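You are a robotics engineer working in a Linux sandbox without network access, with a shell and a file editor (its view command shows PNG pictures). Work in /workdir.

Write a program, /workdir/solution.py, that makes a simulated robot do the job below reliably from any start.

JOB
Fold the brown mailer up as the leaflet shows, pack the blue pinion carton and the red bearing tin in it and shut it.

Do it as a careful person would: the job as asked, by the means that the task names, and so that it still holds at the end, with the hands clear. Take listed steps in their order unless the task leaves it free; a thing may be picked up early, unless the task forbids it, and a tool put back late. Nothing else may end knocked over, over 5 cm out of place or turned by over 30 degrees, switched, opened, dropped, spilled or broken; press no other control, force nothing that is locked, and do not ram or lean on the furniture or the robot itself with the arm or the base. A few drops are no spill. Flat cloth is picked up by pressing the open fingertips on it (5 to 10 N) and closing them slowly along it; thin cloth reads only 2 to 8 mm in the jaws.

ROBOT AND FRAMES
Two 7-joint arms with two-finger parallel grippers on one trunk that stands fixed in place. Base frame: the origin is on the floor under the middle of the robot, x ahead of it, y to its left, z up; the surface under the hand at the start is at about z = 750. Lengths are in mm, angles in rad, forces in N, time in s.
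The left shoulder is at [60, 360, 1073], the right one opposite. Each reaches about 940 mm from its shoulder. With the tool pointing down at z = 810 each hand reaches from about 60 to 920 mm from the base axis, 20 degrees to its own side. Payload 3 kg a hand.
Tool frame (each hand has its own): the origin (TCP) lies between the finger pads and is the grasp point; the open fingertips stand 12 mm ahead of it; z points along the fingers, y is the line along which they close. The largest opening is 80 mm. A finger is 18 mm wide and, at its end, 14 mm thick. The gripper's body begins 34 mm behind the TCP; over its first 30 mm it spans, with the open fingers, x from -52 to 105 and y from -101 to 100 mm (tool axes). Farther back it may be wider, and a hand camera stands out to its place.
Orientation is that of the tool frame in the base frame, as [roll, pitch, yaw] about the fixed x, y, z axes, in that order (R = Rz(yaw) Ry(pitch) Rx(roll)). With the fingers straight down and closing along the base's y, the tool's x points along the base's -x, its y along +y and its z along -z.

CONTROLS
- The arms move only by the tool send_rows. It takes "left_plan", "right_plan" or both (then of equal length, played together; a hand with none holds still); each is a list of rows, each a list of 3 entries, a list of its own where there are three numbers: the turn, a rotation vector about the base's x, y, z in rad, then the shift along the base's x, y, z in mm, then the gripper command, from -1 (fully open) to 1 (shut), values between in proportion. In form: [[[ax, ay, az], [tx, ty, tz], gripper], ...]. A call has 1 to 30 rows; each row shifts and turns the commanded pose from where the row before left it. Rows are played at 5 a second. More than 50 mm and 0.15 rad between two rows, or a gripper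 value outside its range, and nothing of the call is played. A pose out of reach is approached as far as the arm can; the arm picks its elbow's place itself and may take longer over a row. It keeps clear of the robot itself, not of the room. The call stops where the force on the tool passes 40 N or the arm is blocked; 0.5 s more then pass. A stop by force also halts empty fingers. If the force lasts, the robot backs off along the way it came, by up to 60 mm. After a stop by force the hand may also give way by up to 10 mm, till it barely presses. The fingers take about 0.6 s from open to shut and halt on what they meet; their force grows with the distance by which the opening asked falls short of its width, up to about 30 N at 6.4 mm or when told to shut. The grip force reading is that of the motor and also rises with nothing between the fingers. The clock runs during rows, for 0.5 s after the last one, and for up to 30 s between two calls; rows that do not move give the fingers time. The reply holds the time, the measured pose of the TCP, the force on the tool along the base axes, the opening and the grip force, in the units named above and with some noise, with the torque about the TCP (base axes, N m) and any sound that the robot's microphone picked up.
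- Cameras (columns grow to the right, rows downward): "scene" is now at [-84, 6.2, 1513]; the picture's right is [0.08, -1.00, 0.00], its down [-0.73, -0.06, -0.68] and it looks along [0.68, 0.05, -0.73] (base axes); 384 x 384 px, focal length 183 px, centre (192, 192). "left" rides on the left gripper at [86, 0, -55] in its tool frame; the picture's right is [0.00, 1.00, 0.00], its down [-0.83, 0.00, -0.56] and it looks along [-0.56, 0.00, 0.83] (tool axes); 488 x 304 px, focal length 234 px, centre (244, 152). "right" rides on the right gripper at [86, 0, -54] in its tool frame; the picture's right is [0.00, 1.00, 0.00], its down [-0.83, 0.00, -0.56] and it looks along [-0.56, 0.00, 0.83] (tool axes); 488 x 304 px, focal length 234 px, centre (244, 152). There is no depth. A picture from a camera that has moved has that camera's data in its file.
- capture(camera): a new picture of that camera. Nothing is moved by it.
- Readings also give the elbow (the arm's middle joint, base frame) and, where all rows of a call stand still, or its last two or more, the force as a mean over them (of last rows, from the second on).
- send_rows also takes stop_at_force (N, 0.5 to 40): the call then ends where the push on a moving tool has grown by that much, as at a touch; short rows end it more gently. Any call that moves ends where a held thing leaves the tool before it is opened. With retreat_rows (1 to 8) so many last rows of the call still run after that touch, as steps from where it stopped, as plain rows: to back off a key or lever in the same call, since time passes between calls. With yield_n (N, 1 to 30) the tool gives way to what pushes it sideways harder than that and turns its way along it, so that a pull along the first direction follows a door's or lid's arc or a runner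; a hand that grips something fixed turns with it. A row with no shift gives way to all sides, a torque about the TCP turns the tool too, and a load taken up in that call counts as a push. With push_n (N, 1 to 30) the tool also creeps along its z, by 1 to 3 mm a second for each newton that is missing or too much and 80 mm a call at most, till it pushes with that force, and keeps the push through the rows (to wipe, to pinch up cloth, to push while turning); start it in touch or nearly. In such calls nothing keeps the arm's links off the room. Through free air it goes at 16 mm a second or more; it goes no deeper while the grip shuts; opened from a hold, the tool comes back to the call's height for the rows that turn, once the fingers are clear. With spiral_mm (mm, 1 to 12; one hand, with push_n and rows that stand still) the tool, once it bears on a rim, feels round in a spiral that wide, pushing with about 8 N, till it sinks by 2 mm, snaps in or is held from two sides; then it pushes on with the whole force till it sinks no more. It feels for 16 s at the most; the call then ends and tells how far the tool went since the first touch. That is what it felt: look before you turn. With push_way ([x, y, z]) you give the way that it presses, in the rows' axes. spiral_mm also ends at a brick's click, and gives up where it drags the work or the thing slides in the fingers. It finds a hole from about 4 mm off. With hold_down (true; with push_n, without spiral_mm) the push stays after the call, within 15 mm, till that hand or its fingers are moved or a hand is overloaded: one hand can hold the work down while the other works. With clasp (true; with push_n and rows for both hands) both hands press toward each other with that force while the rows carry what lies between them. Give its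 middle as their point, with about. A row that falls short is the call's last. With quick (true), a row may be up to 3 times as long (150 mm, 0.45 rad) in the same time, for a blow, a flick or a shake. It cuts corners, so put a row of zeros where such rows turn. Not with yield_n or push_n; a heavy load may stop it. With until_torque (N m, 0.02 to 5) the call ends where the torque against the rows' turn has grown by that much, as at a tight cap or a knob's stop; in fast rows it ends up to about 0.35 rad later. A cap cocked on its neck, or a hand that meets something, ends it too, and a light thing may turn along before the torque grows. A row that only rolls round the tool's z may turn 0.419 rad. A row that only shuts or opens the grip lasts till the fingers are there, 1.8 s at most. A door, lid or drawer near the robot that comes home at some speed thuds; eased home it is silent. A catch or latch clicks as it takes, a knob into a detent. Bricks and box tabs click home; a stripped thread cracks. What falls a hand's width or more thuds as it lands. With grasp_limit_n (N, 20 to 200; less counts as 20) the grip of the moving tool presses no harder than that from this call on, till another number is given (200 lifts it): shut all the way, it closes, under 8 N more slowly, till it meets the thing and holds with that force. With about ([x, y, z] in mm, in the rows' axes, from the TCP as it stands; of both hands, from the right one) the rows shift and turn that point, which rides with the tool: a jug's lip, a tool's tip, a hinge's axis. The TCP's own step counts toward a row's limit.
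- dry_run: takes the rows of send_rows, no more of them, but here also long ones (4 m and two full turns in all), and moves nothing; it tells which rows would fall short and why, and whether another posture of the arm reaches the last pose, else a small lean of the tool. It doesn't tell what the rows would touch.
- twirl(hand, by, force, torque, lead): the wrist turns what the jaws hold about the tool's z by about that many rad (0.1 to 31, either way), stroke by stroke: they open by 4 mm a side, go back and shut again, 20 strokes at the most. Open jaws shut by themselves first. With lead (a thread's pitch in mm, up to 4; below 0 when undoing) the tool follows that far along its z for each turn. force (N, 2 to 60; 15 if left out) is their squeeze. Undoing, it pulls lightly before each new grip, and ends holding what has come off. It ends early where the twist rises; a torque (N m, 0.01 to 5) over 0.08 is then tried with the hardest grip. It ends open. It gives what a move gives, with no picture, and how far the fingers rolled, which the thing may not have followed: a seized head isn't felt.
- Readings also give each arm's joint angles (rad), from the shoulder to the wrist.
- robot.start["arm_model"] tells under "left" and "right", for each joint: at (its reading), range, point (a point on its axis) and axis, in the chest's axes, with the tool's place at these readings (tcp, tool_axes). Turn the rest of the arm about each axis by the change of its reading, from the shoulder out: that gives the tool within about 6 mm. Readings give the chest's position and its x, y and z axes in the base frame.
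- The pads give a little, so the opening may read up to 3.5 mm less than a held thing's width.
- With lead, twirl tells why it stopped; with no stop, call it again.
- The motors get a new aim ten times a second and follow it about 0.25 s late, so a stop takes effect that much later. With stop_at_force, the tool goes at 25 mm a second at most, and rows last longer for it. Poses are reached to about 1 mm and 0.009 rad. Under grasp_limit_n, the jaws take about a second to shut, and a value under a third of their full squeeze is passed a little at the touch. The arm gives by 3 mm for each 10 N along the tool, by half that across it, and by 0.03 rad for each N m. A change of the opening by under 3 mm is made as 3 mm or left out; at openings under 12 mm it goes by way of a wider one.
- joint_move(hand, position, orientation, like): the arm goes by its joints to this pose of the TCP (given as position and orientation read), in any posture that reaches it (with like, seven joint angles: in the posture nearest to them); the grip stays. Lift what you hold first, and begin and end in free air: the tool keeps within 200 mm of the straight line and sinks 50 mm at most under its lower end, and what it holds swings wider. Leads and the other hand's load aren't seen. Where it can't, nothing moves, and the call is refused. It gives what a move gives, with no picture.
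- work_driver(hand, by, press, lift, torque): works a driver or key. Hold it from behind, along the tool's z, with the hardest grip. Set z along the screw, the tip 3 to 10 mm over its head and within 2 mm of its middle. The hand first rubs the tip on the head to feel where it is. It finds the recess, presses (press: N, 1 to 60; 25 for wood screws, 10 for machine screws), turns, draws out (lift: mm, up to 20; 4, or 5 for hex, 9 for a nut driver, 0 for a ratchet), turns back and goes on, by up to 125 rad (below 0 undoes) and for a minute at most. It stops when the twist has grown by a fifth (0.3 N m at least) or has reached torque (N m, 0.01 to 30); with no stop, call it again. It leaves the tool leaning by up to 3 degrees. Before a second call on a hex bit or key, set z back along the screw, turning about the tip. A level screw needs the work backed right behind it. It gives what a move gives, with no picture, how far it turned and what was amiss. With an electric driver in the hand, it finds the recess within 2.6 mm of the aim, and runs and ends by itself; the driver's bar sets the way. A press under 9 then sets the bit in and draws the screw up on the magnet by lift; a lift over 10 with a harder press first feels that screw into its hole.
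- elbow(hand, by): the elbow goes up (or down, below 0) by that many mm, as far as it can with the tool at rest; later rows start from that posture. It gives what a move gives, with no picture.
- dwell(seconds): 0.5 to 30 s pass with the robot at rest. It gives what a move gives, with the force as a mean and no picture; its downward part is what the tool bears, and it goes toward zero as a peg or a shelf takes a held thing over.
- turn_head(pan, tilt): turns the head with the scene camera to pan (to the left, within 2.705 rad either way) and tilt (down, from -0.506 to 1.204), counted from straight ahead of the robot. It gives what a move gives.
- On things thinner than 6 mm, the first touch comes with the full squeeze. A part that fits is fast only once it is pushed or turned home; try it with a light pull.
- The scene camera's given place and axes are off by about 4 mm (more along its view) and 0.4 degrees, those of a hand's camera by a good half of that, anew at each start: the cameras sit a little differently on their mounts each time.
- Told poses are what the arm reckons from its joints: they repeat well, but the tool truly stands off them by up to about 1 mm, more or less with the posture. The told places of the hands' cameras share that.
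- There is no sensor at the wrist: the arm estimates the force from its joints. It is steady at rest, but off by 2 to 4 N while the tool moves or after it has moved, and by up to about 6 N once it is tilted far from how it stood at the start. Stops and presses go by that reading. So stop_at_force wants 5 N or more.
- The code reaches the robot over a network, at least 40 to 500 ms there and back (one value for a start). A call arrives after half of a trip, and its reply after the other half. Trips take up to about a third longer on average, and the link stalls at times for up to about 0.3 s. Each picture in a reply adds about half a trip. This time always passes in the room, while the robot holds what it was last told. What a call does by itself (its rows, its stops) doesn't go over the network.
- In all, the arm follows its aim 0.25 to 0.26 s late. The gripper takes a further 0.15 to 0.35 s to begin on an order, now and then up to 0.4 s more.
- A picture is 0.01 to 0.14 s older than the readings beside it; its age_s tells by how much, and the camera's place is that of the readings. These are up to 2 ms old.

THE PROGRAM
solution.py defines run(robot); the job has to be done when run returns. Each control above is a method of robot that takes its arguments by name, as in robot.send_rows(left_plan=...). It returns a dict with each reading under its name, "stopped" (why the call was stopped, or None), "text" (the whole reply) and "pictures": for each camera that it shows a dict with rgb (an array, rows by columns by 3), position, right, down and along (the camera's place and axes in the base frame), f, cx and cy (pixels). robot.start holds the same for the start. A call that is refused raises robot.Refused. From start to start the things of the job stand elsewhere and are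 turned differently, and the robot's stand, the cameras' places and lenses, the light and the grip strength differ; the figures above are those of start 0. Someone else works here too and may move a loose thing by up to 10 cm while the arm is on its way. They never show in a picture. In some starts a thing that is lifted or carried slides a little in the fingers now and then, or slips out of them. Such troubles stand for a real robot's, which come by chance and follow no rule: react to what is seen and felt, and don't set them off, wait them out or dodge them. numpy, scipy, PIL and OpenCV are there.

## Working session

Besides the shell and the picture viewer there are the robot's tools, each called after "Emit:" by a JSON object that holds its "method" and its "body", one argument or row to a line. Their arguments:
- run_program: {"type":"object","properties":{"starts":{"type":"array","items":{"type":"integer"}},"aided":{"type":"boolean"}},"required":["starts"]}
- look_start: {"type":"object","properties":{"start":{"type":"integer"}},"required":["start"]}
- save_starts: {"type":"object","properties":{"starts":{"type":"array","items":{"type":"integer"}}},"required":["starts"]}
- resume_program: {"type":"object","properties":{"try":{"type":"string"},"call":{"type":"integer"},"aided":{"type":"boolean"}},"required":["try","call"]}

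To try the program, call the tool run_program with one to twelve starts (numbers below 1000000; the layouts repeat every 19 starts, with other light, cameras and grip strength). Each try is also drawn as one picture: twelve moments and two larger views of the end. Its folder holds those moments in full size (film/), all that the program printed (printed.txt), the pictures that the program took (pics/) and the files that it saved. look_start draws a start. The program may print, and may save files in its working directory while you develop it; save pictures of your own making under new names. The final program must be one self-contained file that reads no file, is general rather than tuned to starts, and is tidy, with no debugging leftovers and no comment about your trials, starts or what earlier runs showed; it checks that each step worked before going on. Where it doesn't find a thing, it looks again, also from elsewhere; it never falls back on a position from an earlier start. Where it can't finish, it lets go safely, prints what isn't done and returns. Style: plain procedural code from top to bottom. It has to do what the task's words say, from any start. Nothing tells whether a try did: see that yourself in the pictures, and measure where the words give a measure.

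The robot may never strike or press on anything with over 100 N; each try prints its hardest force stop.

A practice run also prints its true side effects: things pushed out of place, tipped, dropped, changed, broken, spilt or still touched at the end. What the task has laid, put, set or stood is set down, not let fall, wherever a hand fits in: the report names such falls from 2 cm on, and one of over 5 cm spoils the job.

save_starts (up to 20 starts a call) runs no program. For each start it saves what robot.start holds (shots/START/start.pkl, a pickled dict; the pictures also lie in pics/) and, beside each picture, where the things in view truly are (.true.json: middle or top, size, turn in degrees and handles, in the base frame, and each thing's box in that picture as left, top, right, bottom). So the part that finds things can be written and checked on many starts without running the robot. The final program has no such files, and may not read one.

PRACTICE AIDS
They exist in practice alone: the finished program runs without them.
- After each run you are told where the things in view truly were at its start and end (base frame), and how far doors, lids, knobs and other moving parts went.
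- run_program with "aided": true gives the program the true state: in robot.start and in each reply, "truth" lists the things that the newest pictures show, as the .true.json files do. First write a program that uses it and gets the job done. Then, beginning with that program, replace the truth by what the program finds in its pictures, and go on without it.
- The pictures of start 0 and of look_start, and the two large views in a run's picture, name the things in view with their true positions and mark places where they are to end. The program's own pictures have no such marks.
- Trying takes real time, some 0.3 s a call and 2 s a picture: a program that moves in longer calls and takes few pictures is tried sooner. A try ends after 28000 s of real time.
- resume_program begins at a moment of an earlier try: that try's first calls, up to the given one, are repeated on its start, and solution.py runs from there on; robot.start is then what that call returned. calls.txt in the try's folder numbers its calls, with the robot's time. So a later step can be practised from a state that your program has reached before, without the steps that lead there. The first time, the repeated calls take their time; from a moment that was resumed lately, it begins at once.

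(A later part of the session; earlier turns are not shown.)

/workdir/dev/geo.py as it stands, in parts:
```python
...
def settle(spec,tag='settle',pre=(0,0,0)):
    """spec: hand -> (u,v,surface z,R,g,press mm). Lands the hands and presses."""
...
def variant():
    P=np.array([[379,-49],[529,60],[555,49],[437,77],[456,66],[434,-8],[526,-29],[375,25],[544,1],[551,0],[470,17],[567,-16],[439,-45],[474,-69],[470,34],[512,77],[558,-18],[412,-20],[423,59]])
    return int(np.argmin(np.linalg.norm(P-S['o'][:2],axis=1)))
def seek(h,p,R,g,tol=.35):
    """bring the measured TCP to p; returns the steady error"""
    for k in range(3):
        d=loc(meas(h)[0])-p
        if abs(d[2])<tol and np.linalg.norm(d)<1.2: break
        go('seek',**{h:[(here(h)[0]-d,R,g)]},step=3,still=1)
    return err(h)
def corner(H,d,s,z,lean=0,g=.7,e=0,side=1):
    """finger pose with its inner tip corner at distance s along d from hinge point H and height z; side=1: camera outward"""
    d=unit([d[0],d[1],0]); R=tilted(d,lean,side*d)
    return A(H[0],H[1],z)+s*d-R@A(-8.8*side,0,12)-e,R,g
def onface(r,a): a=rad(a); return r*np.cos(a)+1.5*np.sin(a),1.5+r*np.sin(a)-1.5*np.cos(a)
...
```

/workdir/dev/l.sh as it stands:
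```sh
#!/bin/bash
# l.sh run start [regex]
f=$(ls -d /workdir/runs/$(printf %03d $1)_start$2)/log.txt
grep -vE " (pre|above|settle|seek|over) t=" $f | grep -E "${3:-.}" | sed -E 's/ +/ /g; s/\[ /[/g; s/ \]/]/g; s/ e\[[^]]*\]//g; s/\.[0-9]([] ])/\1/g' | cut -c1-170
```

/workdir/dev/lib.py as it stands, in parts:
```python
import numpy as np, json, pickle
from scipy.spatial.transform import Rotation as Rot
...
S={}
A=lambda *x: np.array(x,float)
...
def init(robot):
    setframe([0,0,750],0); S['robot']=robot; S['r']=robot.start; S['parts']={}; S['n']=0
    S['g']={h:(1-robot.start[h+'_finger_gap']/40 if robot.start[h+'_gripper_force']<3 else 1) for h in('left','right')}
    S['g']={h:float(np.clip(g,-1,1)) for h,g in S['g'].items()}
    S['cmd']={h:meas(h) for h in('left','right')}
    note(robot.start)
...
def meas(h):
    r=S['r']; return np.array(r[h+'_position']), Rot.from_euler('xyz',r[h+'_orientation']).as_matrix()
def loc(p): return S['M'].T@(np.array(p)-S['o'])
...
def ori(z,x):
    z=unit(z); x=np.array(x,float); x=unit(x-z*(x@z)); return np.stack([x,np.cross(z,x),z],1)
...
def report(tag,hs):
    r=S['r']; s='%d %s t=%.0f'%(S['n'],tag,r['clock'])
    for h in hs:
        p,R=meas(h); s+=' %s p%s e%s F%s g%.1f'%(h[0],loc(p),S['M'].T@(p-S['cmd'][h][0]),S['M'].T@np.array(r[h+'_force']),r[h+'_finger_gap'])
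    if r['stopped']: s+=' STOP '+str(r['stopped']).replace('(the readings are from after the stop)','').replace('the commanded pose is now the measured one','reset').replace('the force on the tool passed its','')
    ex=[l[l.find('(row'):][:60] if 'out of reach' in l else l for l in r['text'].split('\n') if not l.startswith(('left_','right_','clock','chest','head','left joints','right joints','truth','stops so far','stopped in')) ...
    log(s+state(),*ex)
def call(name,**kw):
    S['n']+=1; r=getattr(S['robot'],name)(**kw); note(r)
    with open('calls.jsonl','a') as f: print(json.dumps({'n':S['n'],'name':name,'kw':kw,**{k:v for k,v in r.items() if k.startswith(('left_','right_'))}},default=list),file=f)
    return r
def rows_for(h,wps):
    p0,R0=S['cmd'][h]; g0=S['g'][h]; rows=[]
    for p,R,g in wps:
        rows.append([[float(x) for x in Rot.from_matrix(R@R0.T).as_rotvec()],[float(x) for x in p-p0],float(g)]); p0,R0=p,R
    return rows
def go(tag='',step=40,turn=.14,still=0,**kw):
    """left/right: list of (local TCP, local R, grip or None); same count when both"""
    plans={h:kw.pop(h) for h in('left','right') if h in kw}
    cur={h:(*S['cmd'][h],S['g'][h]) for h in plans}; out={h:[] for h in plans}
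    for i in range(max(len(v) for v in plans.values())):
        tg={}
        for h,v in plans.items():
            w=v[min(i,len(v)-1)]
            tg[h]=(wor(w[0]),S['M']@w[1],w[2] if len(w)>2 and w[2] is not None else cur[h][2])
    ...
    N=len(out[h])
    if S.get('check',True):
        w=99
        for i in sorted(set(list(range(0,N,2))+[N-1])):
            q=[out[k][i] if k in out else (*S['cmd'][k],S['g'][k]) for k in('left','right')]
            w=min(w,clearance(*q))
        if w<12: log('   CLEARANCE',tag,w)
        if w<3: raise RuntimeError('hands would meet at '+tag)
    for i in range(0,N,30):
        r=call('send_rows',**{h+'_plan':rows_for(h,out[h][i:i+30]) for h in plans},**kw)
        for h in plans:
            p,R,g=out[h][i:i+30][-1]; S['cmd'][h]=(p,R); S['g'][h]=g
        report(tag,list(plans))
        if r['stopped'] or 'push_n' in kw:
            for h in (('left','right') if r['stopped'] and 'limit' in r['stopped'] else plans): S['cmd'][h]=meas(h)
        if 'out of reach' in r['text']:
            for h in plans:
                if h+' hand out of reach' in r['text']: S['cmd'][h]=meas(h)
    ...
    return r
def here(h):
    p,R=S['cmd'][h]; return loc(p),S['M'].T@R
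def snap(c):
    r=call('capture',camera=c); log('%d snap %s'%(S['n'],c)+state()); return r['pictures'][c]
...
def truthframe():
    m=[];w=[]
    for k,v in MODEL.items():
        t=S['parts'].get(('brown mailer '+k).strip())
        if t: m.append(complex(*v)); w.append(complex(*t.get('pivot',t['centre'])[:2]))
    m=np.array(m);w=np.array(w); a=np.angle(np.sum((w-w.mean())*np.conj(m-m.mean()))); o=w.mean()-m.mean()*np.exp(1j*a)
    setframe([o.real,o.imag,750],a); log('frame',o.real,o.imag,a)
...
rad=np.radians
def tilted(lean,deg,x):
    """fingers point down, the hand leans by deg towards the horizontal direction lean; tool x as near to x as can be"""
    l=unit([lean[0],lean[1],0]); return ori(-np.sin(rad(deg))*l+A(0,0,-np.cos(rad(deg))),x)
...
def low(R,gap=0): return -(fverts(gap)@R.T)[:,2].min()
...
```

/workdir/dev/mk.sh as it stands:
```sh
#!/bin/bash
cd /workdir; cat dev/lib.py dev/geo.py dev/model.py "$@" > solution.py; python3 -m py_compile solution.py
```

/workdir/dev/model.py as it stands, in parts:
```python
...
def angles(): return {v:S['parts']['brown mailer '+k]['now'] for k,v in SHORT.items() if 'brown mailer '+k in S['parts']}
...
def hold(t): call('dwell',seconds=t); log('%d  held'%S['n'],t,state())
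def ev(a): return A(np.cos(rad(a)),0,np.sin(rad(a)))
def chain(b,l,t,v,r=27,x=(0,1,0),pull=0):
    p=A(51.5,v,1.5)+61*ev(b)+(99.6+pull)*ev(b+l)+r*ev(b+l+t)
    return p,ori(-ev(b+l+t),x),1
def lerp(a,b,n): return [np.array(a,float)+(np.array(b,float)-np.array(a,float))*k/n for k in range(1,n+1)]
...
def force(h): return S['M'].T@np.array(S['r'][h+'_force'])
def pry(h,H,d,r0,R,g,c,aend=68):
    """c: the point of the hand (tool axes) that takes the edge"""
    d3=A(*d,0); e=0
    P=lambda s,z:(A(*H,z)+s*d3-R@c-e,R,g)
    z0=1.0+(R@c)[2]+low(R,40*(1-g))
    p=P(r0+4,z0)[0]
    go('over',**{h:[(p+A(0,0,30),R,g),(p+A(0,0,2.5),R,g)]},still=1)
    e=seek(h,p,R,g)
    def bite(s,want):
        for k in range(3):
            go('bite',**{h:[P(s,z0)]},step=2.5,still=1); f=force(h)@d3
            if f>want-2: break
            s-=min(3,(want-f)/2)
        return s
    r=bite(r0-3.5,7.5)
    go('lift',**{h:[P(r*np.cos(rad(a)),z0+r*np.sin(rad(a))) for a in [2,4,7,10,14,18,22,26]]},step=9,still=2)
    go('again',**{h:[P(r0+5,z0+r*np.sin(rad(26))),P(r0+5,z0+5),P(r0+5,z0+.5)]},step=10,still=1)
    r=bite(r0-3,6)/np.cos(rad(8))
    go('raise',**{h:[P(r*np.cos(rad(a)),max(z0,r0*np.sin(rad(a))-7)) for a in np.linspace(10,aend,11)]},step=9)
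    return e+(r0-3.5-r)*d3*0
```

View /workdir/runs/019_start13/film.png

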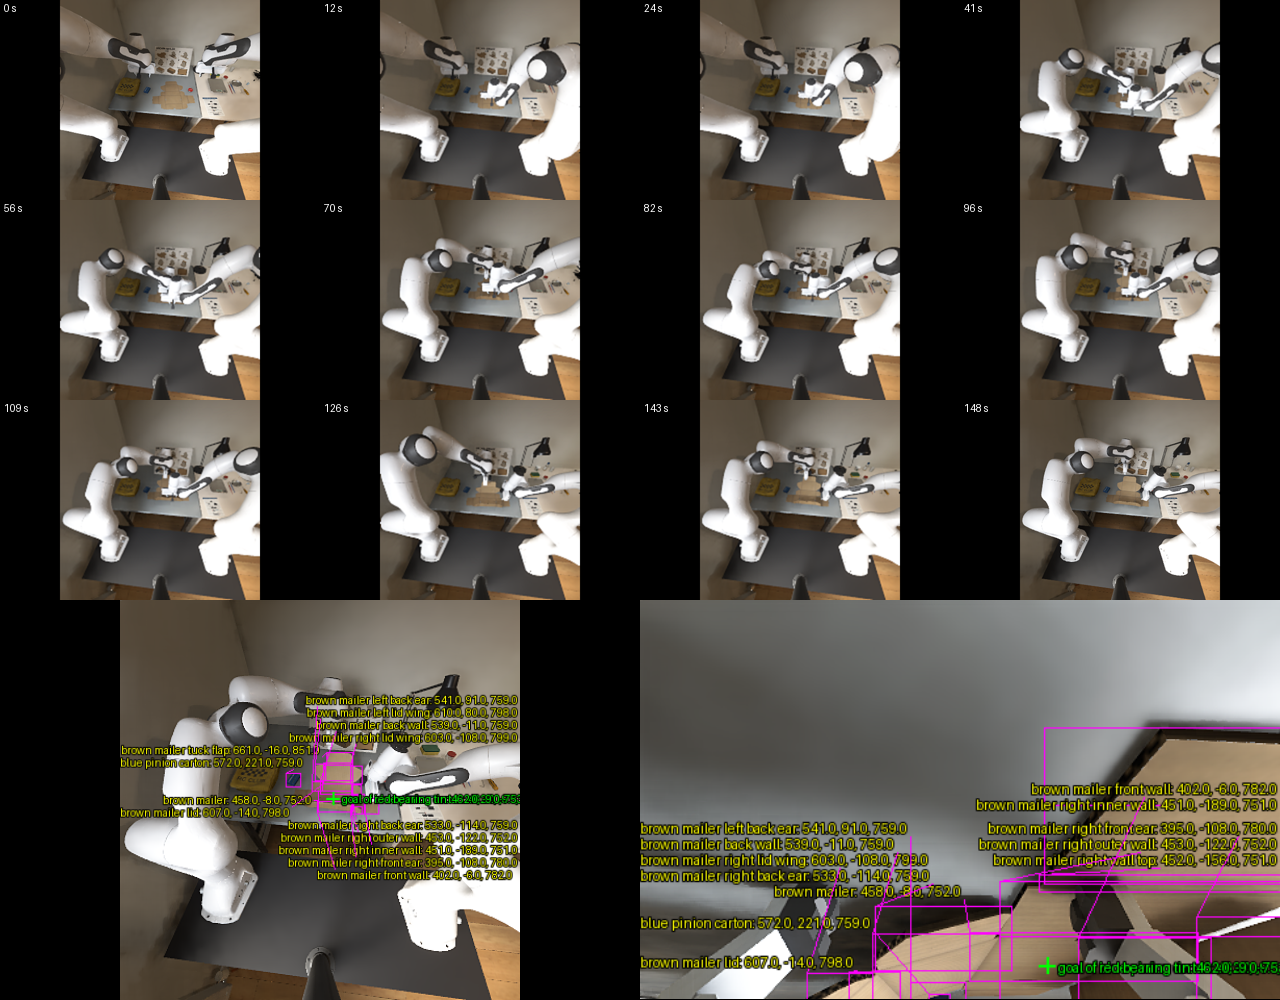

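```bash
cd /workdir; python3 - <<'E'
import re
s=open('dev/lib.py').read()
a=s.index("    for i in range(0,N,30):\n        r=call('send_rows'"); b=s.index("def here(h):")
s=s[:a]+'''    tries=0
    while N:
        n=min(30,N)
        r=call('send_rows',**{h+'_plan':rows_for(h,out[h][:n]) for h in plans},**kw)
        for h in plans:
            p,R,g=out[h][n-1]; S['cmd'][h]=(p,R); S['g'][h]=g
        report(tag,list(plans))
        lim=r['stopped'] and 'limit' in r['stopped']
        if r['stopped'] or 'push_n' in kw:
            for h in (('left','right') if lim else plans): S['cmd'][h]=meas(h)
        if 'out of reach' in r['text']:
            for h in plans:
                if h+' hand out of reach' in r['text']: S['cmd'][h]=meas(h)
            S['short']=S.get('short',0)+1
            break
        if lim:
            for h in S['pin']:
                if h not in plans: repin(h)
            tries+=1
            if tries>retry: break
            k=max(0,int(re.search(r'row (\\d+)',r['stopped']).group(1))-2)
            for h in plans: out[h]=out[h][k:]
            m=max(int(max(np.linalg.norm(out[h][0][0]-S['cmd'][h][0])/min(step,8),Rot.from_matrix(out[h][0][1]@S['cmd'][h][1].T).magnitude()/turn))+1 for h in plans)
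            for h in plans:
                (p0,R0),(p,R,g)=S['cmd'][h],out[h][0]; w=Rot.from_matrix(R@R0.T).as_rotvec()
                out[h]=[(p0+(p-p0)*j/m,Rot.from_rotvec(w*j/m).as_matrix()@R0,g) for j in range(1,m)]+out[h]
        elif r['stopped']: break
        else:
            for h in plans: out[h]=out[h][n:]
        N=len(out[list(plans)[0]])
    return r
def repin(h):
    p,R=S['pin'][h]; S['pin']={k:v for k,v in S['pin'].items() if k!=h}
    go('repin',**{h:[(loc(p),S['M'].T@R)]},step=2)
    S['pin'][h]=(p,R)
'''+s[b:]
s=s.replace("def go(tag='',step=40,turn=.14,still=0,**kw):","def go(tag='',step=40,turn=.14,still=0,retry=3,**kw):").replace("import numpy as np, json, pickle","import numpy as np, json, pickle, re").replace("S['n']=0\n","S['n']=0; S['pin']={}\n")
open('dev/lib.py','w').write(s)
s=open('dev/model.py').read()
s=s[:s.index("def pry(")]+'''def G(gap): return 1-gap/40
def pin(h,u,v,z,R,gap,press=7,pre=(0,0,0)):
    settle({h:(u,v,z,R,G(gap),press)},pre=pre); S['pin'][h]=S['cmd'][h]
def unpin(h,d=60):
    S['pin'].pop(h); p,R=here(h); go('up',**{h:[(p+A(0,0,12),R)]},step=4); go('up',**{h:[(p+A(0,0,d),R)]})
def pry(h,H,d,r0,R,g,c,aend=68,a1=22,want=7):
    """c: the point of the hand (tool axes) that takes the edge"""
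    d3=A(*d,0); e=0
    P=lambda s,z:(A(*H,z)+s*d3-R@c-e,R,g)
    z0=0.8+(R@c)[2]+low(R,40*(1-g))
    p=P(r0+4,z0)[0]
    go('over',**{h:[(p+A(0,0,30),R,g),(p+A(0,0,2.5),R,g)]},still=1)
    e=seek(h,p,R,g); f0=force(h)@d3
    def bite(s,want):
        for k in range(3):
            go('bite',**{h:[P(s,z0)]},step=2.5); f=force(h)@d3-f0
            if f>want-1.5 or k==2: break
            s-=min(3,(want-f)/2)
        return s
    r=bite(r0-3,want)
    W=[P(r*np.cos(rad(a)),z0+r*np.sin(rad(a))) for a in [3,8,14,a1-3,a1,a1-3,a1*.6]]
    W+=[P(r0-1,z0+r*np.sin(rad(a1*.45))),P(r0+4,z0+r*np.sin(rad(a1*.4))),P(r0+5,z0+3),P(r0+5,z0+.3)]
    go('lift',**{h:W},step=9,retry=0)
    r=bite(r0-3,5)/np.cos(rad(8))
    go('raise',**{h:[P(r*np.cos(rad(a)),max(z0,r0*np.sin(rad(a))-7)) for a in np.linspace(10,aend,11)]},step=9)
    return e
def elbows(by=-60,hs=('left','right')):
    for h in hs: call('elbow',hand=h,by=by)
V=tilted([-1,0],0,[-1,0,0])
'''
open('dev/model.py','w').write(s)
E
cat > dev/s1.py <<'E'

def front_wall(a1=22,over=134,t=10):
    g=.7
    Hd=tilted([1,0],20,[1,0,0])
    go('pre',right=[(A(-60,-100,100),V,g),(A(-125,-30,60),V,g)],left=[(A(100,200,150),tilted([1,0],5,[0,1,0]),-1),(A(35,10,60),Hd,-1)]); snap('right'); truthframe()
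    elbows()
    pin('left',35,5,3,Hd,80,8,pre=(-2,0,0))
    H,d,r0=(-51.5,-25),(-1,0),60.5
    e=pry('right',H,d,r0,V,g,A(-8.8,0,12),a1=a1)
    Q=lambda a,r=50: corner(H,d,*onface(r,a),lean=20,e=e)
    go('fold',right=[Q(a) for a in np.linspace(85,over,5)],step=8)
    while t>0: hold(min(t,30)); t-=30
    go('back',right=[Q(a) for a in np.linspace(over,70,5)]+[corner(H,d,35,55,lean=20,e=e),corner(H,d,40,110,lean=20,e=e)],step=14,still=2)
    unpin('left',70)
def wing_pose(b,dr,side=1,back=0,gap=0):
    s=ev(dr); vv=A(0,side,0); z=-(np.cos(rad(35))*s+np.sin(rad(35))*vv)
    return A(51.5,0,1.5)+61*ev(b)+58*s+103*vv-back*z,ori(z,vv),G(gap)
def back_wall(a1=22,over=134,t=10):
    R=tilted([1,0],2.4,[0,1,0])
    go('pre',left=[(A(120,100,130),tilted([1,0],10,[1,1,0]),-1),(A(230,0,120),R,-1)],right=[(A(-100,-30,130),V,-.6),(A(-30,-30,130),V,-.6)]); snap('left'); truthframe()
    pin('right',-30,-30,3,V,64,8,pre=(1,0,0))
    e=pry('left',(212.1,-10),(1,0),55,R,-1,A(0,40,12),aend=75,a1=a1)
    v=40; R2=tilted([1,0],5,[0,1,0]); p=chain(0,0,85,v)[0]-e
    go('in',left=[(p,R2,-1)],step=10)
    for_=[(p,R2,g) for g in np.linspace(-.75,1,8)]
    go('shut',left=for_,still=3)
    def path(tag,keys,n=6,**k):
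        W=[]
        for a,b in zip(keys,keys[1:]):
            for q in lerp(a,b,n):
                p,R,g=chain(q[0],q[1],q[2]-q[0]-q[1],v); W.append((p-e,R,g))
        return go(tag,left=W,step=20,**k)
    path('up',[(0,0,85),(0,20,85),(40,22,85),(75,22,80)],n=5); hold(4)
    path('down',[(75,22,80),(45,12,75)])
    p,R,_=chain(45,12,18,v)
    go('open',left=[(p,R,0)],still=3)
    go('off',left=[(p-50*R[:,2],R,-1),wing_pose(43,50,back=110,gap=80),wing_pose(43,50,back=55,gap=80)])
    go('wing',left=[wing_pose(43,50,gap=80)],step=15)
    go('shut',left=[wing_pose(43,50,gap=g) for g in(60,40,20,0)],still=4)
    go('z',left=[wing_pose(*q) for q in lerp((43,50),(85,48),6)],step=10)
    go('z',left=[wing_pose(*q) for q in lerp((85,48),(over,48),7)],step=10); 
    while t>0: hold(min(t,30)); t-=30
    go('back',left=[wing_pose(*q) for q in lerp((over,48),(85,42),6)],step=12)
    go('open',left=[wing_pose(85,42,gap=60)],still=3)
    go('off',left=[wing_pose(85,42,gap=60,back=60)])
    unpin('right',110)
E
cat > dev/e13.py <<'E'

def run(robot):
    init(robot); truthframe(); var=variant()
    a1,over,t={5:(22,134,10),12:(18,134,30),17:(26,134,60)}.get(var,(22,134,10))
    front_wall(a1,over,t)
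    back_wall(a1,over,t)
    snap('left'); snap('scene')
E
dev/mk.sh dev/s1.py dev/e13.py; python3 dev/mock.py 5 12 17; cat dev/poses.json
```

```text
[[378.93392182930324, -48.861579797777416, -0.3480072822892857], [529.4178672957685, 60.36918545532421, -0.11312662274597118], [555.0073371774986, 49.23852543846008, 0.0676659433872031], [436.67374214059225, 77.16020826295869, -0.0885609525554183], [456.32109898037953, 66.20818403590131, 0.15067325055165914], [433.8965634842892, -7.80185488133485, -0.06961385581547075], [526.1207352536663, -28.95380809800087, -0.30750427442191103], [374.53555407265856, 25.02261483859367, 0.2914186797178342], [544.2320124147674, 0.5243865853890919, 0.3438581423969411], [551.2318638406475, -0.24240135625770237, -0.5142740497623813], [469.96754975214697, 16.819080013939633, -0.6384667314940198], [566.6828962810067, -16.210665501408215, 0.25176421844894153], [438.78081540431793, -44.69737061031757, 0.19305683133656024], [473.84417764960807, -68.90546933825142, 0.1271504127348679], [470.0820335159807, 33.56189053625563, -0.4232939280289146], [512.1618471205412, 76.87446863229206, -0.30657212560738656], [557.7299201360892, -18.357039024959633, -0.21441900098230038], [411.8767846411359, -19.630304266562312, -0.24503494143162982], [423.3922350396291, 58.56543358628106, 0.1852248590611479]]Traceback (most recent call last):
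  File "/workdir/dev/mock.py", line 38, in <module>
    r=Robot(n); runpy.run_path('/workdir/solution.py')['run'](r)
                ~~~~~~~~~~~~~~~~~~~~~~~~~~~~~~~~~~~~~~~~~~~~~^^^
  File "/workdir/solution.py", line 328, in run
    back_wall(a1,over,t)
    ~~~~~~~~~^^^^^^^^^^^
  File "/workdir/solution.py", line 309, in back_wall
    path('up',[(0,0,85),(0,20,85),(40,22,85),(75,22,80)],n=5); hold(4)
    ~~~~^^^^^^^^^^^^^^^^^^^^^^^^^^^^^^^^^^^^^^^^^^^^^^^^^^^^^
  File "/workdir/solution.py", line 308, in path
    return go(tag,left=W,step=20,**k)
  File "/workdir/solution.py", line 76, in go
    if w<3: raise RuntimeError('hands would meet at '+tag)
            ^^^^^^^^^^^^^^^^^^^^^^^^^^^^^^^^^^^^^^^^^^^^^^
RuntimeError: hands would meet at up
```

```bash
cd /workdir; sed -i "s/pin('right',-30,-30,3,V,64,8,pre=(1,0,0))/pin('right',-30,-35,3,tilted([-1,0],7,[-1,0,0]),64,8,pre=(1,0,0))/; s/(75,22,80)/(68,20,75)/g; s/v=40; R2/v=44; R2/" dev/s1.py; dev/mk.sh dev/s1.py dev/e13.py; python3 dev/mock.py 5 12 17
```

```text
5 calls 56 time 118
   CLEAR arms call 17 gap 21  17 raise t=29 r p[-80.2 -25.   61.1] e[0. 
12 calls 56 time 157
   CLEAR arms call 25 gap 106 right joint  25 above t=72 r p[-30. -35.  19.] e[0. 0.     CLEAR arms call 26 gap 141 right joint  26 settle t=74 r p[-30.  -35.   14.5] e[0.    CLEAR arms call 27 gap 14
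1 right joint  27 press t=76 r p[-29. -35.   8.] e[0. 0.     CLEAR arms call 53 gap 199 right joint  53 up t=155 r p[-29. -35.  20.] e[0. 0. 0.
17 calls 58 time 218
   CLEAR arms call 17 gap 19  17 raise t=29 r p[-80.2 -25.   61.1] e[0. 
```

Emit:
{"method": "run_program", "body": {
  "starts": [5,17],
  "aided": true
}}

```text
start 5: the program ran to its end; ended at 140 s after 51 calls; force stops 1, the hardest at 40 N; side effects: none; picture: runs/020_start5/film.png
truly, at the start (base frame, mm): brown mailer middle [434.0, -8.0, 751.0], turned -94.0 degrees; blue pinion carton middle [538.0, 269.0, 759.0], turned 21.0 degrees; brown mailer inside top [438.0, -8.0, 753.0], turned -94.0 degrees; red bearing tin middle [535.0, -203.0, 758.0], turned -56.0 degrees; brown mailer left inner wall middle [447.0, 172.0, 751.0], turned to -0.0 degrees (shut 90.0, open 0.0); brown mailer left wall top middle [444.0, 140.0, 751.0], turned to -0.0 degrees (shut 90.0, open 0.0); brown mailer left back ear middle [521.0, 89.0, 751.0], turned to 0.0 degrees (shut 90.0, open 0.0); brown mailer left outer wall middle [442.0, 106.0, 751.0], turned to -0.0 degrees (shut 90.0, open 0.0); brown mailer left lid wing middle [603.0, 75.0, 751.0], turned to 0.0 degrees (shut 90.0, open 0.0); brown mailer right lid wing middle [589.0, -113.0, 751.0], turned to 0.0 degrees (shut 90.0, open 0.0); parts scale middle [665.0, -500.0, 759.0], turned -90.0 degrees; yellow club t-shirt middle [511.0, 462.0, 802.0], its own corners (two of the hem, then the upper outer ends) [[631.0, 483.0, 805.0], [628.0, 418.0, 800.0], [541.0, 391.0, 801.0], [545.0, 534.0, 803.0]], the middle of its top edge [636.0, 462.0, 799.0], 27% lying open; brown mailer right back ear middle [507.0, -116.0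, 751.0], turned to 0.0 degrees (shut 90.0, open 0.0); brown mailer right inner wall middle [421.0, -188.0, 751.0], turned to -0.0 degrees (shut 90.0, open 0.0); brown mailer left front ear middle [361.0, 100.0, 751.0], turned to -0.0 degrees (shut 90.0, open 0.0); folded yellow club t-shirt middle [531.0, 469.0, 781.0], turned -89.0 degrees
truly, at the end (base frame, mm): brown mailer middle [428.0, -7.0, 751.0], turned -91.0 degrees; blue pinion carton middle [538.0, 269.0, 759.0], turned 21.0 degrees; brown mailer inside top [432.0, -7.0, 753.0], turned -91.0 degrees; red bearing tin middle [535.0, -203.0, 758.0], turned -56.0 degrees; brown mailer left lid wing middle [546.0, 85.0, 831.0], turned to -0.7 degrees (shut 90.0, open 0.0); brown mailer front wall middle [349.0, -6.0, 765.0], turned to 27.4 degrees (shut 90.0, open 0.0); brown mailer back wall middle [490.0, -8.0, 780.0], turned to 70.0 degrees (shut 90.0, open 0.0); brown mailer right front ear middle [349.0, -109.0, 765.0], turned to -0.0 degrees (shut 90.0, open 0.0); brown mailer tuck flap middle [612.0, -10.0, 868.0], turned to 3.2 degrees (shut 90.0, open 0.0); brown mailer left back ear middle [491.0, 94.0, 779.0], turned to -0.0 degrees (shut 90.0, open 0.0); brown mailer right back ear middle [487.0, -111.0, 779.0], turned to -0.0 degrees (shut 90.0, open 0.0); brown mailer lid middle [544.0, -9.0, 832.0], turned to -42.9 degrees (shut 90.0, open 0.0); brown mailer right outer wall middle [426.0, -121.0, 752.0], turned to 0.3 degrees (shut 90.0, open 0.0); brown mailer right lid wing middle [543.0, -103.0, 832.0], turned to 0.1 degrees (shut 90.0, open 0.0); brown mailer right wall top middle [425.0, -155.0, 752.0], turned to -0.0 degrees (shut 90.0, open 0.0); brown mailer left front ear middle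 [352.0, 96.0, 765.0], turned to -0.0 degrees (shut 90.0, open 0.0)
truly, parts that move: brown mailer left inner wall turns from 90 (shut) to 0 (open) degrees: -0 at the start, -0 to -0 on the way, -0 at the end; brown mailer left wall top turns from 90 (shut) to 0 (open) degrees: -0 at the start, -0 to -0 on the way, -0 at the end; brown mailer left back ear turns from 90 (shut) to 0 (open) degrees: 0 at the start, 0 to 0.1 on the way, -0 at the end; brown mailer left outer wall turns from 90 (shut) to 0 (open) degrees: -0 at the start, -0 to 0.6 on the way, 0.3 at the end; brown mailer left lid wing turns from 90 (shut) to 0 (open) degrees: 0 at the start, -3.8 to 0 on the way, -0.7 at the end; brown mailer right lid wing turns from 90 (shut) to 0 (open) degrees: 0 at the start, 0 to 0.1 on the way, 0.1 at the end; brown mailer right back ear turns from 90 (shut) to 0 (open) degrees: 0 at the start, 0 to 0.1 on the way, -0 at the end; brown mailer right inner wall turns from 90 (shut) to 0 (open) degrees: -0 at the start, -0 to -0 on the way, -0 at the end

start 17: the program ran to its end; ended at 237 s after 54 calls; force stops 2, the hardest at 40 N; side effects: none; picture: runs/020_start17/film.png
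truly, at the start (base frame, mm): brown mailer middle [412.0, -20.0, 751.0], turned -104.0 degrees; blue pinion carton middle [569.0, 203.0, 759.0], turned 21.0 degrees; brown mailer inside top [416.0, -21.0, 753.0], turned -104.0 degrees; red bearing tin middle [556.0, -254.0, 758.0], turned -90.0 degrees; yellow club t-shirt middle [511.0, 412.0, 802.0], its own corners (two of the hem, then the upper outer ends) [[631.0, 433.0, 805.0], [628.0, 368.0, 800.0], [541.0, 341.0, 801.0], [545.0, 484.0, 803.0]], the middle of its top edge [636.0, 412.0, 799.0], 27% lying open; folded yellow club t-shirt middle [531.0, 419.0, 781.0], turned -89.0 degrees; folded yellow club t-shirt middle [529.0, 411.0, 760.0], turned -91.0 degrees; brown mailer left inner wall middle [456.0, 156.0, 751.0], turned to -0.0 degrees (shut 90.0, open 0.0); brown mailer right lid wing middle [547.0, -151.0, 751.0], turned to 0.0 degrees (shut 90.0, open 0.0); brown mailer left back ear middle [515.0, 60.0, 751.0], turned to 0.0 degrees (shut 90.0, open 0.0); brown mailer left outer wall middle [440.0, 91.0, 751.0], turned to -0.0 degrees (shut 90.0, open 0.0); brown mailer left lid wing middle [592.0, 32.0, 751.0], turned to 0.0 degrees (shut 90.0, open 0.0); brown mailer right back ear middle [465.0, -139.0, 751.0], turned to 0.0 degrees (shut 90.0, open 0.0); desk lamp middle [846.0, -425.0, 978.0], turned -78.0 degrees; brown mailer tuck flap middle [644.0, -78.0, 751.0], turned to -0.0 degrees (shut 90.0, open 0.0); parts scale middle [665.0, -550.0, 759.0], turned -90.0 degrees
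truly, at the end (base frame, mm): brown mailer middle [411.0, -10.0, 751.0], turned -103.0 degrees; blue pinion carton middle [569.0, 203.0, 759.0], turned 21.0 degrees; brown mailer inside top [415.0, -11.0, 753.0], turned -103.0 degrees; red bearing tin middle [556.0, -254.0, 758.0], turned -90.0 degrees; brown mailer left lid wing middle [545.0, 56.0, 833.0], turned to -0.4 degrees (shut 90.0, open 0.0); brown mailer front wall middle [356.0, 2.0, 781.0], turned to 80.6 degrees (shut 90.0, open 0.0); brown mailer right front ear middle [333.0, -98.0, 780.0], turned to -1.0 degrees (shut 90.0, open 0.0); brown mailer tuck flap middle [585.0, -50.0, 875.0], turned to 16.0 degrees (shut 90.0, open 0.0); brown mailer left back ear middle [493.0, 76.0, 779.0], turned to 0.0 degrees (shut 90.0, open 0.0); brown mailer back wall middle [471.0, -24.0, 781.0], turned to 71.2 degrees (shut 90.0, open 0.0); brown mailer lid middle [524.0, -36.0, 833.0], turned to -42.9 degrees (shut 90.0, open 0.0); brown mailer right outer wall middle [386.0, -121.0, 752.0], turned to 0.0 degrees (shut 90.0, open 0.0); brown mailer right back ear middle [448.0, -124.0, 779.0], turned to 0.1 degrees (shut 90.0, open 0.0); brown mailer right lid wing middle [503.0, -128.0, 833.0], turned to 0.1 degrees (shut 90.0, open 0.0); brown mailer right wall top middle [379.0, -154.0, 752.0], turned to -0.0 degrees (shut 90.0, open 0.0); brown mailer left front ear middle [379.0, 102.0, 780.0], turned to -1.0 degrees (shut 90.0, open 0.0)
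truly, parts that move: brown mailer left inner wall turns from 90 (shut) to 0 (open) degrees: -0 at the start, -0 to -0 on the way, -0 at the end; brown mailer right lid wing turns from 90 (shut) to 0 (open) degrees: 0 at the start, 0 to 0.1 on the way, 0.1 at the end; brown mailer left back ear turns from 90 (shut) to 0 (open) degrees: 0 at the start, 0 to 0.1 on the way, 0 at the end; brown mailer left outer wall turns from 90 (shut) to 0 (open) degrees: -0 at the start, -0 to 0.4 on the way, 0.1 at the end; brown mailer left lid wing turns from 90 (shut) to 0 (open) degrees: 0 at the start, -1.7 to 0.1 on the way, -0.4 at the end; brown mailer right back ear turns from 90 (shut) to 0 (open) degrees: 0 at the start, 0 to 0.1 on the way, 0.1 at the end; brown mailer tuck flap turns from 90 (shut) to 0 (open) degrees: -0 at the start, -6.4 to 80.8 on the way, 16 at the end; brown mailer back wall turns from 90 (shut) to 0 (open) degrees: -0 at the start, -0 to 132.1 on the way, 71.2 at the end
```

```bash
cd /workdir; dev/l.sh 20 17 | cut -c1-150; dev/l.sh 20 5 | sed -n '3,26p' | cut -c1-150
```

```text
frame 412 -19 -13 n=2 res 0.1
2 snap right | -0 -0 1 y-0 t0
frame 412 -19 -14 n=12 res 0.5
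7 press t=16 l p[35 4 17] F[-0 3. 19.] g79 | 0 -0 1 y0 t0
10 bite t=21 r p[-124 -25. 12] F[0 -1. 1.] g12 STOP stopped in row 2 (right hand): limit at 40 N ; reset | 0 -0 1 y0 t0
11 repin t=23 l p[35 4 17] F[-0 3 20] g80 | 0 -0 1 y0 t0
12 bite t=24 r p[-121 -25 12] F[-8 -3. 4] g12 | 0 -0 1 y0 t0
13 lift t=28 r p[-124 -25 12] F[0. 0 0] g12 F=3 | 2 -1 1 y0 t0
14 bite t=30 r p[-119 -25 12] F[-5 0. 2] g12 F=3 | 2 -1 1 y0 t0
15 raise t=33 r p[-89 -25. 60] F[-8. -0 7] g12 F=61 | 2 -1 1 y0 t0 (row 11: the arm would meet the other arm; short by 6 mm a
16 fold t=36 r p[-28 -25 45] F[-5 -0 1] g12 F=136 lfe=-2 rfe=-2 | 2 -1 1 y0 t0
17 held 30 F=136 lfe=-3 rfe=-3 | 2 -1 1 y0 t0
18 held 30 F=136 lfe=-3 rfe=-3 | 2 -1 1 y0 t0
19 back t=102 r p[-99 -26. 115] F[-1 -1 -1] g12 F=81 lfe=-1 rfe=-1 | 2 -1 1 y0 t0
20 up t=104 l p[32 5 20] F[1 -0 -1] g80 F=81 lfe=-1 rfe=-1 | 0 -0 2 y0 t0
21 up t=105 l p[33 5 78] F[-0 0 -2] g80 F=81 lfe=-1 rfe=-1 | 0 -0 2 y0 t0
23 snap left F=81 lfe=-1 rfe=-1 | 0 -0 2 y0 t0
frame 411 -19 -13 n=10 res 0.5
26 press t=115 r p[-28 -35 15] F[-2 -3 22] g63 F=81 lfe=-1 rfe=-1 | 0 -0 1 y-0 t0
29 bite t=119 l p[227 -9. 16] F[7 -2 -1] g80 F=81 lfe=-1 rfe=-1 | -0 1 1 y-0 t0
30 lift t=122 l p[232 -10. 15] F[0 -0 0] g80 F=81 lfe=-1 rfe=-1 tuck=1 | -1 1 1 y-0 t0
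31 bite t=124 l p[226 -9 15] F[7 -1 -1] g80 F=81 lfe=-1 rfe=-1 tuck=1 | -1 1 1 y-0 t0
32 raise t=127 l p[187 -9. 61] F[4. -1 1] g80 F=81 lfe=-1 rfe=-1 tuck=72 | -3 2 1 y1 t0
33 in t=130 l p[215. 43 28] F[0 -1 -1.] g80 F=81 lfe=-1 rfe=-1 Lid=1 tuck=35 | -4 4 1 y2 t0
34 shut t=134 l p[214. 43 28.] F[0 -1 -1] g3 STOP stopped in row 8 (right hand): limit at 40 N ; reset F=81 lfe=-1 rfe=-1 Lid=3 tuck=78 | -2 11 2 y1 t
35 repin t=136 r p[-29 -33. 16.] F[1 1 17] g63 F=81 lfe=-1 rfe=-1 Lid=3 tuck=79 | -2 11 1 y1 t0
36 shut t=138 l p[212 43 28] F[-1 -1 0.] g2 F=81 lfe=-1 rfe=-1 Lid=3 tuck=81 | -2 11 1 y-0 t0
37 up t=143 l p[84 43. 183] F[2 -5 -4.] g2 F=81 B=72 lfe=-1 rfe=-1 rO=1 Lid=7 tuck=-6 | -2 11 3 y1 t2
38 held 4 F=81 B=73 lfe=-1 rfe=-1 rO=1 Lid=7 tuck=-6 | -2 11 3 y1 t2
39 down t=150 l p[153 43 153.] F[-3 -3. -4] g2 F=81 B=48 lfe=-1 rfe=-1 rO=1 Lid=3 tuck=21 | -2 11 3 y1 t2
40 open t=153 l p[154 43 154] F[0 0 -1] g39 F=81 B=46 lfe=-1 rfe=-1 Lid=2 tuck=18 | -2 11 1 y1 t0
41 off t=156 l p[161 134 122.] F[0 -0 -0] g79 F=81 B=35 lfe=-1 rfe=-1 Lid=1 tuck=16 | -2 11 1 y1 t0
42 wing t=158 l p[133 103 87] F[1 0 -1] g79 F=81 B=35 lfe=-1 rfe=-1 Lid=1 tuck=16 | -2 11 1 y1 t0
43 shut t=160 l p[132 103 87] F[3 0 -0] g2 F=81 B=42 lfe=-1 rfe=-1 Lid=8 tuck=16 lw=-1 | -2 11 1 y1 t0
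44 z t=163 l p[98 105 106] F[10. 2 0] g2 F=81 B=76 rfe=-1 Lid=-26 tuck=16 | -4 11 1 y1 t0
45 z t=165 l p[47 103 90] F[1 1 7] g2 F=81 B=131 rfe=-1 Lid=-84 tuck=16 lw=-2 | -4 11 1 y1 t0
46 held 30 F=81 B=132 rfe=-1 Lid=-85 tuck=16 lw=-1 | -2 11 1 y1 t0
47 held 30 F=81 B=132 rfe=-1 Lid=-85 tuck=16 lw=-1 | -2 11 1 y1 t0
48 back t=229 l p[98 104 101.] F[0 1 0] g2 F=81 B=83 rfe=-1 Lid=-41 tuck=16 lw=-1 | -2 11 1 y1 t0
49 open t=231 l p[99 103 100] F[0 -0 -0] g60 F=81 B=79 rfe=-1 Lid=-43 tuck=16 | -2 11 1 y1 t0
50 off t=233 l p[136. 137 133] F[2 -0 -2] g60 F=81 B=72 lfe=-1 rfe=-1 Lid=-43 tuck=16 | -2 11 1 y1 t0
51 up t=234 r p[-31 -35 20] F[-1 0 -1] g63 F=81 B=71 lfe=-1 rfe=-1 Lid=-43 tuck=16 | -3 9 1 y1 t0
52 up t=236 r p[-30 -35 117] F[1 0 -0] g63 F=81 B=71 lfe=-1 rfe=-1 Lid=-43 tuck=16 | -3 9 1 y1 t0
53 snap left F=81 B=71 lfe=-1 rfe=-1 Lid=-43 tuck=16 | -3 9 1 y1 t0
54 snap scene F=81 B=71 lfe=-1 rfe=-1 Lid=-43 tuck=16 | -3 9 1 y1 t0
frame 433 -7 -4 n=12 res 0.6
7 press t=17 l p[34 4 17] F[-2 6 21] g80 | 0 -0 1 y0 t0
11 bite t=23 r p[-120 -25. 13] F[-5 -0 -1.] g11 | 0 -0 1 y0 t0
12 lift t=26 r p[-126 -25 13.] F[0 0 -0] g11 | 1 -1 1 y0 t0
13 bite t=28 r p[-119 -24 13] F[-4 -1 1] g11 | 1 -1 1 y0 t0
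14 raise t=31 r p[-87 -24 66.] F[-13 -3 17] g11 F=59 | 3 -1 1 y0 t0
15 fold t=37 r p[-30 -25. 46] F[-0 0 0] g11 F=28 | 3 -1 1 y0 t0
16 held 10 F=28 | 2 -1 1 y0 t0
17 back t=52 r p[-104 -24 118] F[-1 0 -0] g11 F=28 | 2 -1 1 y0 t0
18 up t=53 l p[32 4 21] F[-0 0 -0] g80 F=28 | -1 -1 2 y0 t0
19 up t=55 l p[33. 5 79] F[-1 0 -0] g80 F=28 | -1 -1 2 y0 t0
21 snap left F=28 | -1 -1 2 y0 t0
frame 433 -8 -3 n=10 res 0.6
24 press t=65 r p[-29 -34 16.] F[-3. -2 20] g64 F=28 | 0 -0 1 y-0 t0
27 bite t=71 l p[227 -9 16] F[6 -0 -0] g80 F=28 | 0 -0 1 y-0 t0
28 lift t=74 l p[233 -9 15.] F[0 0 -0] g80 F=28 tuck=1 | -1 -0 1 y-0 t0
29 bite t=76 l p[227 -9 15] F[4 -0 -0] g80 F=27 tuck=1 | -1 -0 1 y-0 t0
30 raise t=79 l p[188 -9 61] F[3 0. 1.] g80 F=27 tuck=72 | -2 1 1 y1 t0
31 in t=82 l p[213 43 27] F[-0 -0 0] g80 F=27 Lid=1 tuck=36 | -3 3 1 y2 t0
32 shut t=86 l p[215 44 28] F[2 1 0] g8 F=27 B=1 Lid=4 tuck=60 | -3 3 1 y2 t0
33 up t=92 l p[84. 40 182] F[0 -7 -2] g8 F=27 B=72 rO=1 Lid=7 tuck=-26 | -3 4 5 y3 t4
34 held 4 F=27 B=72 rO=1 Lid=6 tuck=-25 | -3 5 5 y3 t4
35 down t=99 l p[155. 43 152] F[-3. -2 -3] g8 F=27 B=48 rO=1 Lid=3 tuck=3 | -2 4 4 y2 t3
36 open t=101 l p[154 42 150] F[-0 -0 -0] g40 STOP stopped in row 1 (right hand): limit at 40 N ; reset F=27 B=47 Lid=3 tuck=3 | -5 3 2 y3 t0
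```

```bash
cd /workdir; python3 - <<'E'
s=open('dev/model.py').read()
a=s.index("def pry("); b=s.index("def elbows")
s=s[:a]+'''def pry(h,H,d,r0,R,g,c,aend=55,want=6,lean=0):
    """c: the point of the hand (tool axes) that takes the edge"""
    d3=A(*d,0); e=0
    def P(s,z,l=0):
        Q=Rot.from_rotvec(np.cross(A(0,0,1),d3)*rad(l)).as_matrix()@R
        return A(*H,z)+s*d3-Q@c-e,Q,g
    z0=1.0+(R@c)[2]+low(R,40*(1-g))
    p=P(r0+4,z0)[0]
    go('over',**{h:[(p+A(0,0,30),R,g),(p+A(0,0,3),R,g)]},still=1)
    e=seek(h,p,R,g); f0=force(h)@d3
    for n in range(3):
        s=r0-2.5
        for k in range(3):
            go('bite',**{h:[P(s,z0)]},step=2.5); f=force(h)@d3-f0
            if f>want-1.5 or k==2: break
            s-=min(3,(want-f)/2)
        arc=lambda a:((s-a/18)*np.cos(rad(a)),z0+(s-a/18)*np.sin(rad(a)),lean*a/aend)
        go('lift',**{h:[P(*arc(a)) for a in [3,8,14,21,28,35,42,49,aend]]},step=10,retry=1)
        f=np.linalg.norm(force(h))
        x,z,l=arc(aend)
        go('let',**{h:[P(r0*np.cos(rad(45)),r0*np.sin(rad(45))+2,l),P(r0*.87+4,r0*.5+4,l/2),P(r0+5,r0*.3),P(r0+5,z0+4)]},step=12)
        if f>2.5: break
        go('down',**{h:[P(r0+5,z0)]},step=2)
    return e
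'''+s[b:]
open('dev/model.py','w').write(s)
E
cat > dev/s1.py <<'E'

HAND={1:'left',-1:'right'}
def front_wall(over=133):
    g=.7
    Hd=tilted([1,0],20,[1,0,0])
    go('pre',right=[(A(-60,-100,100),V,g),(A(-125,-30,60),V,g)],left=[(A(100,200,150),tilted([1,0],5,[0,1,0]),-1),(A(33,20,60),Hd,-1)]); snap('right'); truthframe()
    elbows()
    pin('left',33,15,3,Hd,80,8,pre=(-2,0,0))
    H,d,r0=(-51.5,-30),(-1,0),60.5
    e=pry('right',H,d,r0,V,g,A(-8.8,0,12),lean=15)
    Q=lambda a,r=48,l=20: corner(H,d,*onface(r,a),lean=l,e=e)
    go('fold',right=[corner(H,d,56,8,lean=5,e=e),corner(H,d,50,16,lean=12,e=e)]+[Q(a) for a in np.linspace(35,over,8)],step=12)
    hold(4)
    go('back',right=[Q(a) for a in np.linspace(over,70,5)]+[corner(H,d,35,55,lean=20,e=e),corner(H,d,40,110,lean=20,e=e)],step=14,still=2)
    unpin('left',70)
def wing_pose(b,dr,side=1,back=0,gap=0):
    s=ev(dr); vv=A(0,side,0); z=-(np.cos(rad(35))*s+np.sin(rad(35))*vv)
    return A(51.5,0,1.5)+61*ev(b)+58*s+103*vv-back*z,ori(z,vv),G(gap)
def back_wall(over=135):
    R=tilted([1,0],2.4,[0,1,0])
    go('pre',left=[(A(120,100,130),tilted([1,0],10,[1,1,0]),-1),(A(230,0,120),R,-1)],right=[(A(-100,-30,130),V,-.6),(A(-30,-30,130),V,-.6)]); snap('left'); truthframe()
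    pin('right',-30,-35,3,tilted([-1,0],7,[-1,0,0]),64,8,pre=(1,0,0))
    e=pry('left',(212.1,-10),(1,0),55,R,-1,A(0,40,12))
    v=40
    pad=lambda s,z,v:(A(212.1+s,v,z)-R@A(0,40,12)-e,R,-1)
    go('fold',left=[pad(60,8,20),pad(52,8,20),pad(46,16,20)]+[pad(*onface(44,a),20) for a in np.linspace(38,102,6)],step=12); hold(1.5)
    truthframe()
    R2=tilted([1,0],8,[0,1,0]); p=chain(0,0,82,v)[0]-e
    go('in',left=[pad(36,34,20),(p,R2,-1)],step=12)
    go('shut',left=[(p,R2,g) for g in (-.6,-.2,.1,.4,.6,.7,.8,.9,1)],still=3)
    def path(tag,keys,n=6,**k):
        W=[]
        for a,b in zip(keys,keys[1:]):
            for q in lerp(a,b,n):
                p,R,g=chain(q[0],q[1],q[2]-q[0]-q[1],v); W.append((p-e,R,g))
        return go(tag,left=W,step=20,**k)
    path('up',[(0,0,82),(3,12,85),(40,16,85),(70,15,75)],n=5); hold(3)
    path('down',[(70,15,75),(42,6,72)])
    p,R,_=chain(42,6,24,v)
    go('open',left=[(p,R,0)],still=3); truthframe()
    go('off',left=[(p-50*R[:,2],R,-1),wing_pose(40,48,back=110,gap=80),wing_pose(40,48,back=55,gap=80)])
    go('wing',left=[wing_pose(40,48,gap=80)],step=15)
    go('shut',left=[wing_pose(40,48,gap=g) for g in(60,40,25,15,8,0)],still=4)
    go('z',left=[wing_pose(*q) for q in lerp((40,48),(over,48),14)],step=10); hold(4)
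    go('back',left=[wing_pose(*q) for q in lerp((over,48),(78,38),7)],step=12)
    go('open',left=[wing_pose(78,38,gap=60)],still=3)
    go('off',left=[wing_pose(78,38,gap=60,back=60)])
    unpin('right',110)
def ear(s,k,W0,emax=165):
    """s: side; k: -1 front, 1 back"""
    h=HAND[s]
    def P(e,z,W,w=42,dz=0):
        c,sn=np.cos(rad(e)),np.sin(rad(e)); uh=51.5+(z-1.5)/np.tan(rad(W))
        n=w*sn-1.5*c+(-9 if e<=90 else 9); v=80+w*c+1.5*sn+14
        return A(k*(uh-n),s*v,z+12+dz),V,1
    out=51.5+58/np.tan(rad(W0))+15
    go('pre',**{h:[(A(k*out,s*165,130),V,1),(A(k*out,s*165,48),V,1),(A(k*out,s*128,48),V,1)]},step=25)
    W=[P(10,36,W0,34),P(30,36,W0,35),P(50,33,W0,37),P(70,28,W0,40),P(90,23,W0,42),P(110,22,W0-3,31),P(130,22,W0-7,38),P(150,22,W0-12,42),P(emax,22,W0-15,42)]
    go('ear',**{h:W},step=12); hold(3)
    go('back',**{h:W[-2:3:-1]+[(W[4][0]+A(0,s*14,0),V,1),(W[4][0]+A(0,s*20,75),V,1)]},step=16,still=1)
def ears(s):
    o=HAND[-s]; Hs=tilted([0,-s],15,[0,-s,0])
    go('pre',**{o:[(A(0,-s*175,130),Hs,G(60))],HAND[s]:[(A(-20,s*165,150),V,1)]}); snap(HAND[s]); truthframe()
    pin(o,0,-s*175,3,Hs,60,7)
    an=angles()
    ear(s,-1,an['F']); ear(s,1,an['B'])
    unpin(o,110)
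def grip_front(s):
    h=HAND[s]; R=tilted([0,s],25,[0,s,0]); p=A(-51.5,s*48,50)
    go('pre',**{h:[(p+A(-8,s*15,75),R,G(60)),(p+A(-8,0,0),R,G(60))]},step=25)
    go('hold',**{h:[(p+A(-8+2*i,0,0),R,G(g)) for i,g in enumerate((45,30,20,10,0))]},still=4)
    go('hold',**{h:[(p-A(0,0,4),R,1)]},step=2); S['pin'][h]=S['cmd'][h]
def let_front(s):
    h=HAND[s]; S['pin'].pop(h); p,R=here(h)
    go('let',**{h:[(p+A(0,0,4),R,1),(p+A(0,0,4),R,G(40))]},still=3)
    go('up',**{h:[(p+A(0,s*30,90),R,G(40))]})
def side_point(O,D,r):
    """point of the inner wall's outer face: outer wall angle, inner wall direction"""
    f=lambda a:A(np.cos(rad(a)),np.sin(rad(a)))
    return A(83.2,1.5)+61*f(O)+6.9*f((O+D)/2)+r*f(D)+1.5*f(D-90)
def raise_side(s):
    h=HAND[s]; g=.7; u=-28; R=tilted([0,s],0,[0,s,0])
    go('pre',**{h:[(A(u,s*222,110),R,g)]}); snap(h); truthframe()
    H,d=(u,s*147.6),(0,s)
    e=pry(h,H,d,63.5,R,g,A(-8.8,0,12),lean=10)
    def Q(v,z,l): return corner((u,0),d,v,z,lean=l,e=e)
    W=[Q(207,8,5),Q(201,16,12)]+[Q(*side_point(O,D,46),20) for O,D in((3,35),(15,52),(30,75),(45,95),(60,115),(75,135),(85,148))]
    go('fold',**{h:W},step=12); hold(2)
    go('back',**{h:W[-2:3:-1]+[Q(185,90,20),Q(185,140,10)]},step=20,still=1)
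def two(s,v,z,lean,gap,u=0):
    """the outer finger's tip corner at (v,z)"""
    R=tilted([0,s],lean,[-1,0,0])
    return A(u,s*v,z)-R@A(0,s*gap/2,12),R,G(gap)
def roll_side(s):
    h=HAND[s]; T=lambda *a:two(s,*a)
    go('pre',**{h:[T(215,110,30,55),T(215,50,35,55)]},step=25)
    go('roll',**{h:[T(170,50,40,55),T(135,48,45,55),T(110,48,45,55),T(86,50,45,55)]},step=10,still=1)
    go('roll',**{h:[T(86,48,25,52),T(86,45,5,48),T(86,34,0,45)]},step=5,turn=.08,still=1)
    go('roll',**{h:[T(86,24,0,42)]},step=5,still=1)
    go('pinch',**{h:[T(86,24,0,g) for g in(36,30,24,18)]},still=3)
    go('pinch',**{h:[T(85,24,0,12)]},still=3)
    go('pinch',**{h:[(T(85,24,0,10)[0],V,1)]},still=4)
E
cat > dev/e14.py <<'E'

def run(robot):
    init(robot); truthframe()
    front_wall()
    back_wall()
    go('pre',left=[(A(100,200,200),tilted([0,1],10,[-1,1,0]),1),(A(0,200,180),V,1)])
    ears(1); ears(-1)
    go('pre',right=[(A(-20,-200,150),V,1)]); snap('right'); truthframe()
    grip_front(1); raise_side(-1); snap('scene'); roll_side(-1); snap('right'); hold(10)
E
dev/mk.sh dev/s1.py dev/e14.py; python3 dev/mock.py 5
```

```text
Traceback (most recent call last):
  File "/workdir/dev/mock.py", line 38, in <module>
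    r=Robot(n); runpy.run_path('/workdir/solution.py')['run'](r)
                ~~~~~~~~~~~~~~~~~~~~~~~~~~~~~~~~~~~~~~~~~~~~~^^^
  File "/workdir/solution.py", line 388, in run
    ears(1); ears(-1)
    ~~~~^^^
  File "/workdir/solution.py", line 345, in ears
    ear(s,-1,an['F']); ear(s,1,an['B'])
             ~~^^^^^
KeyError: 'F'
```

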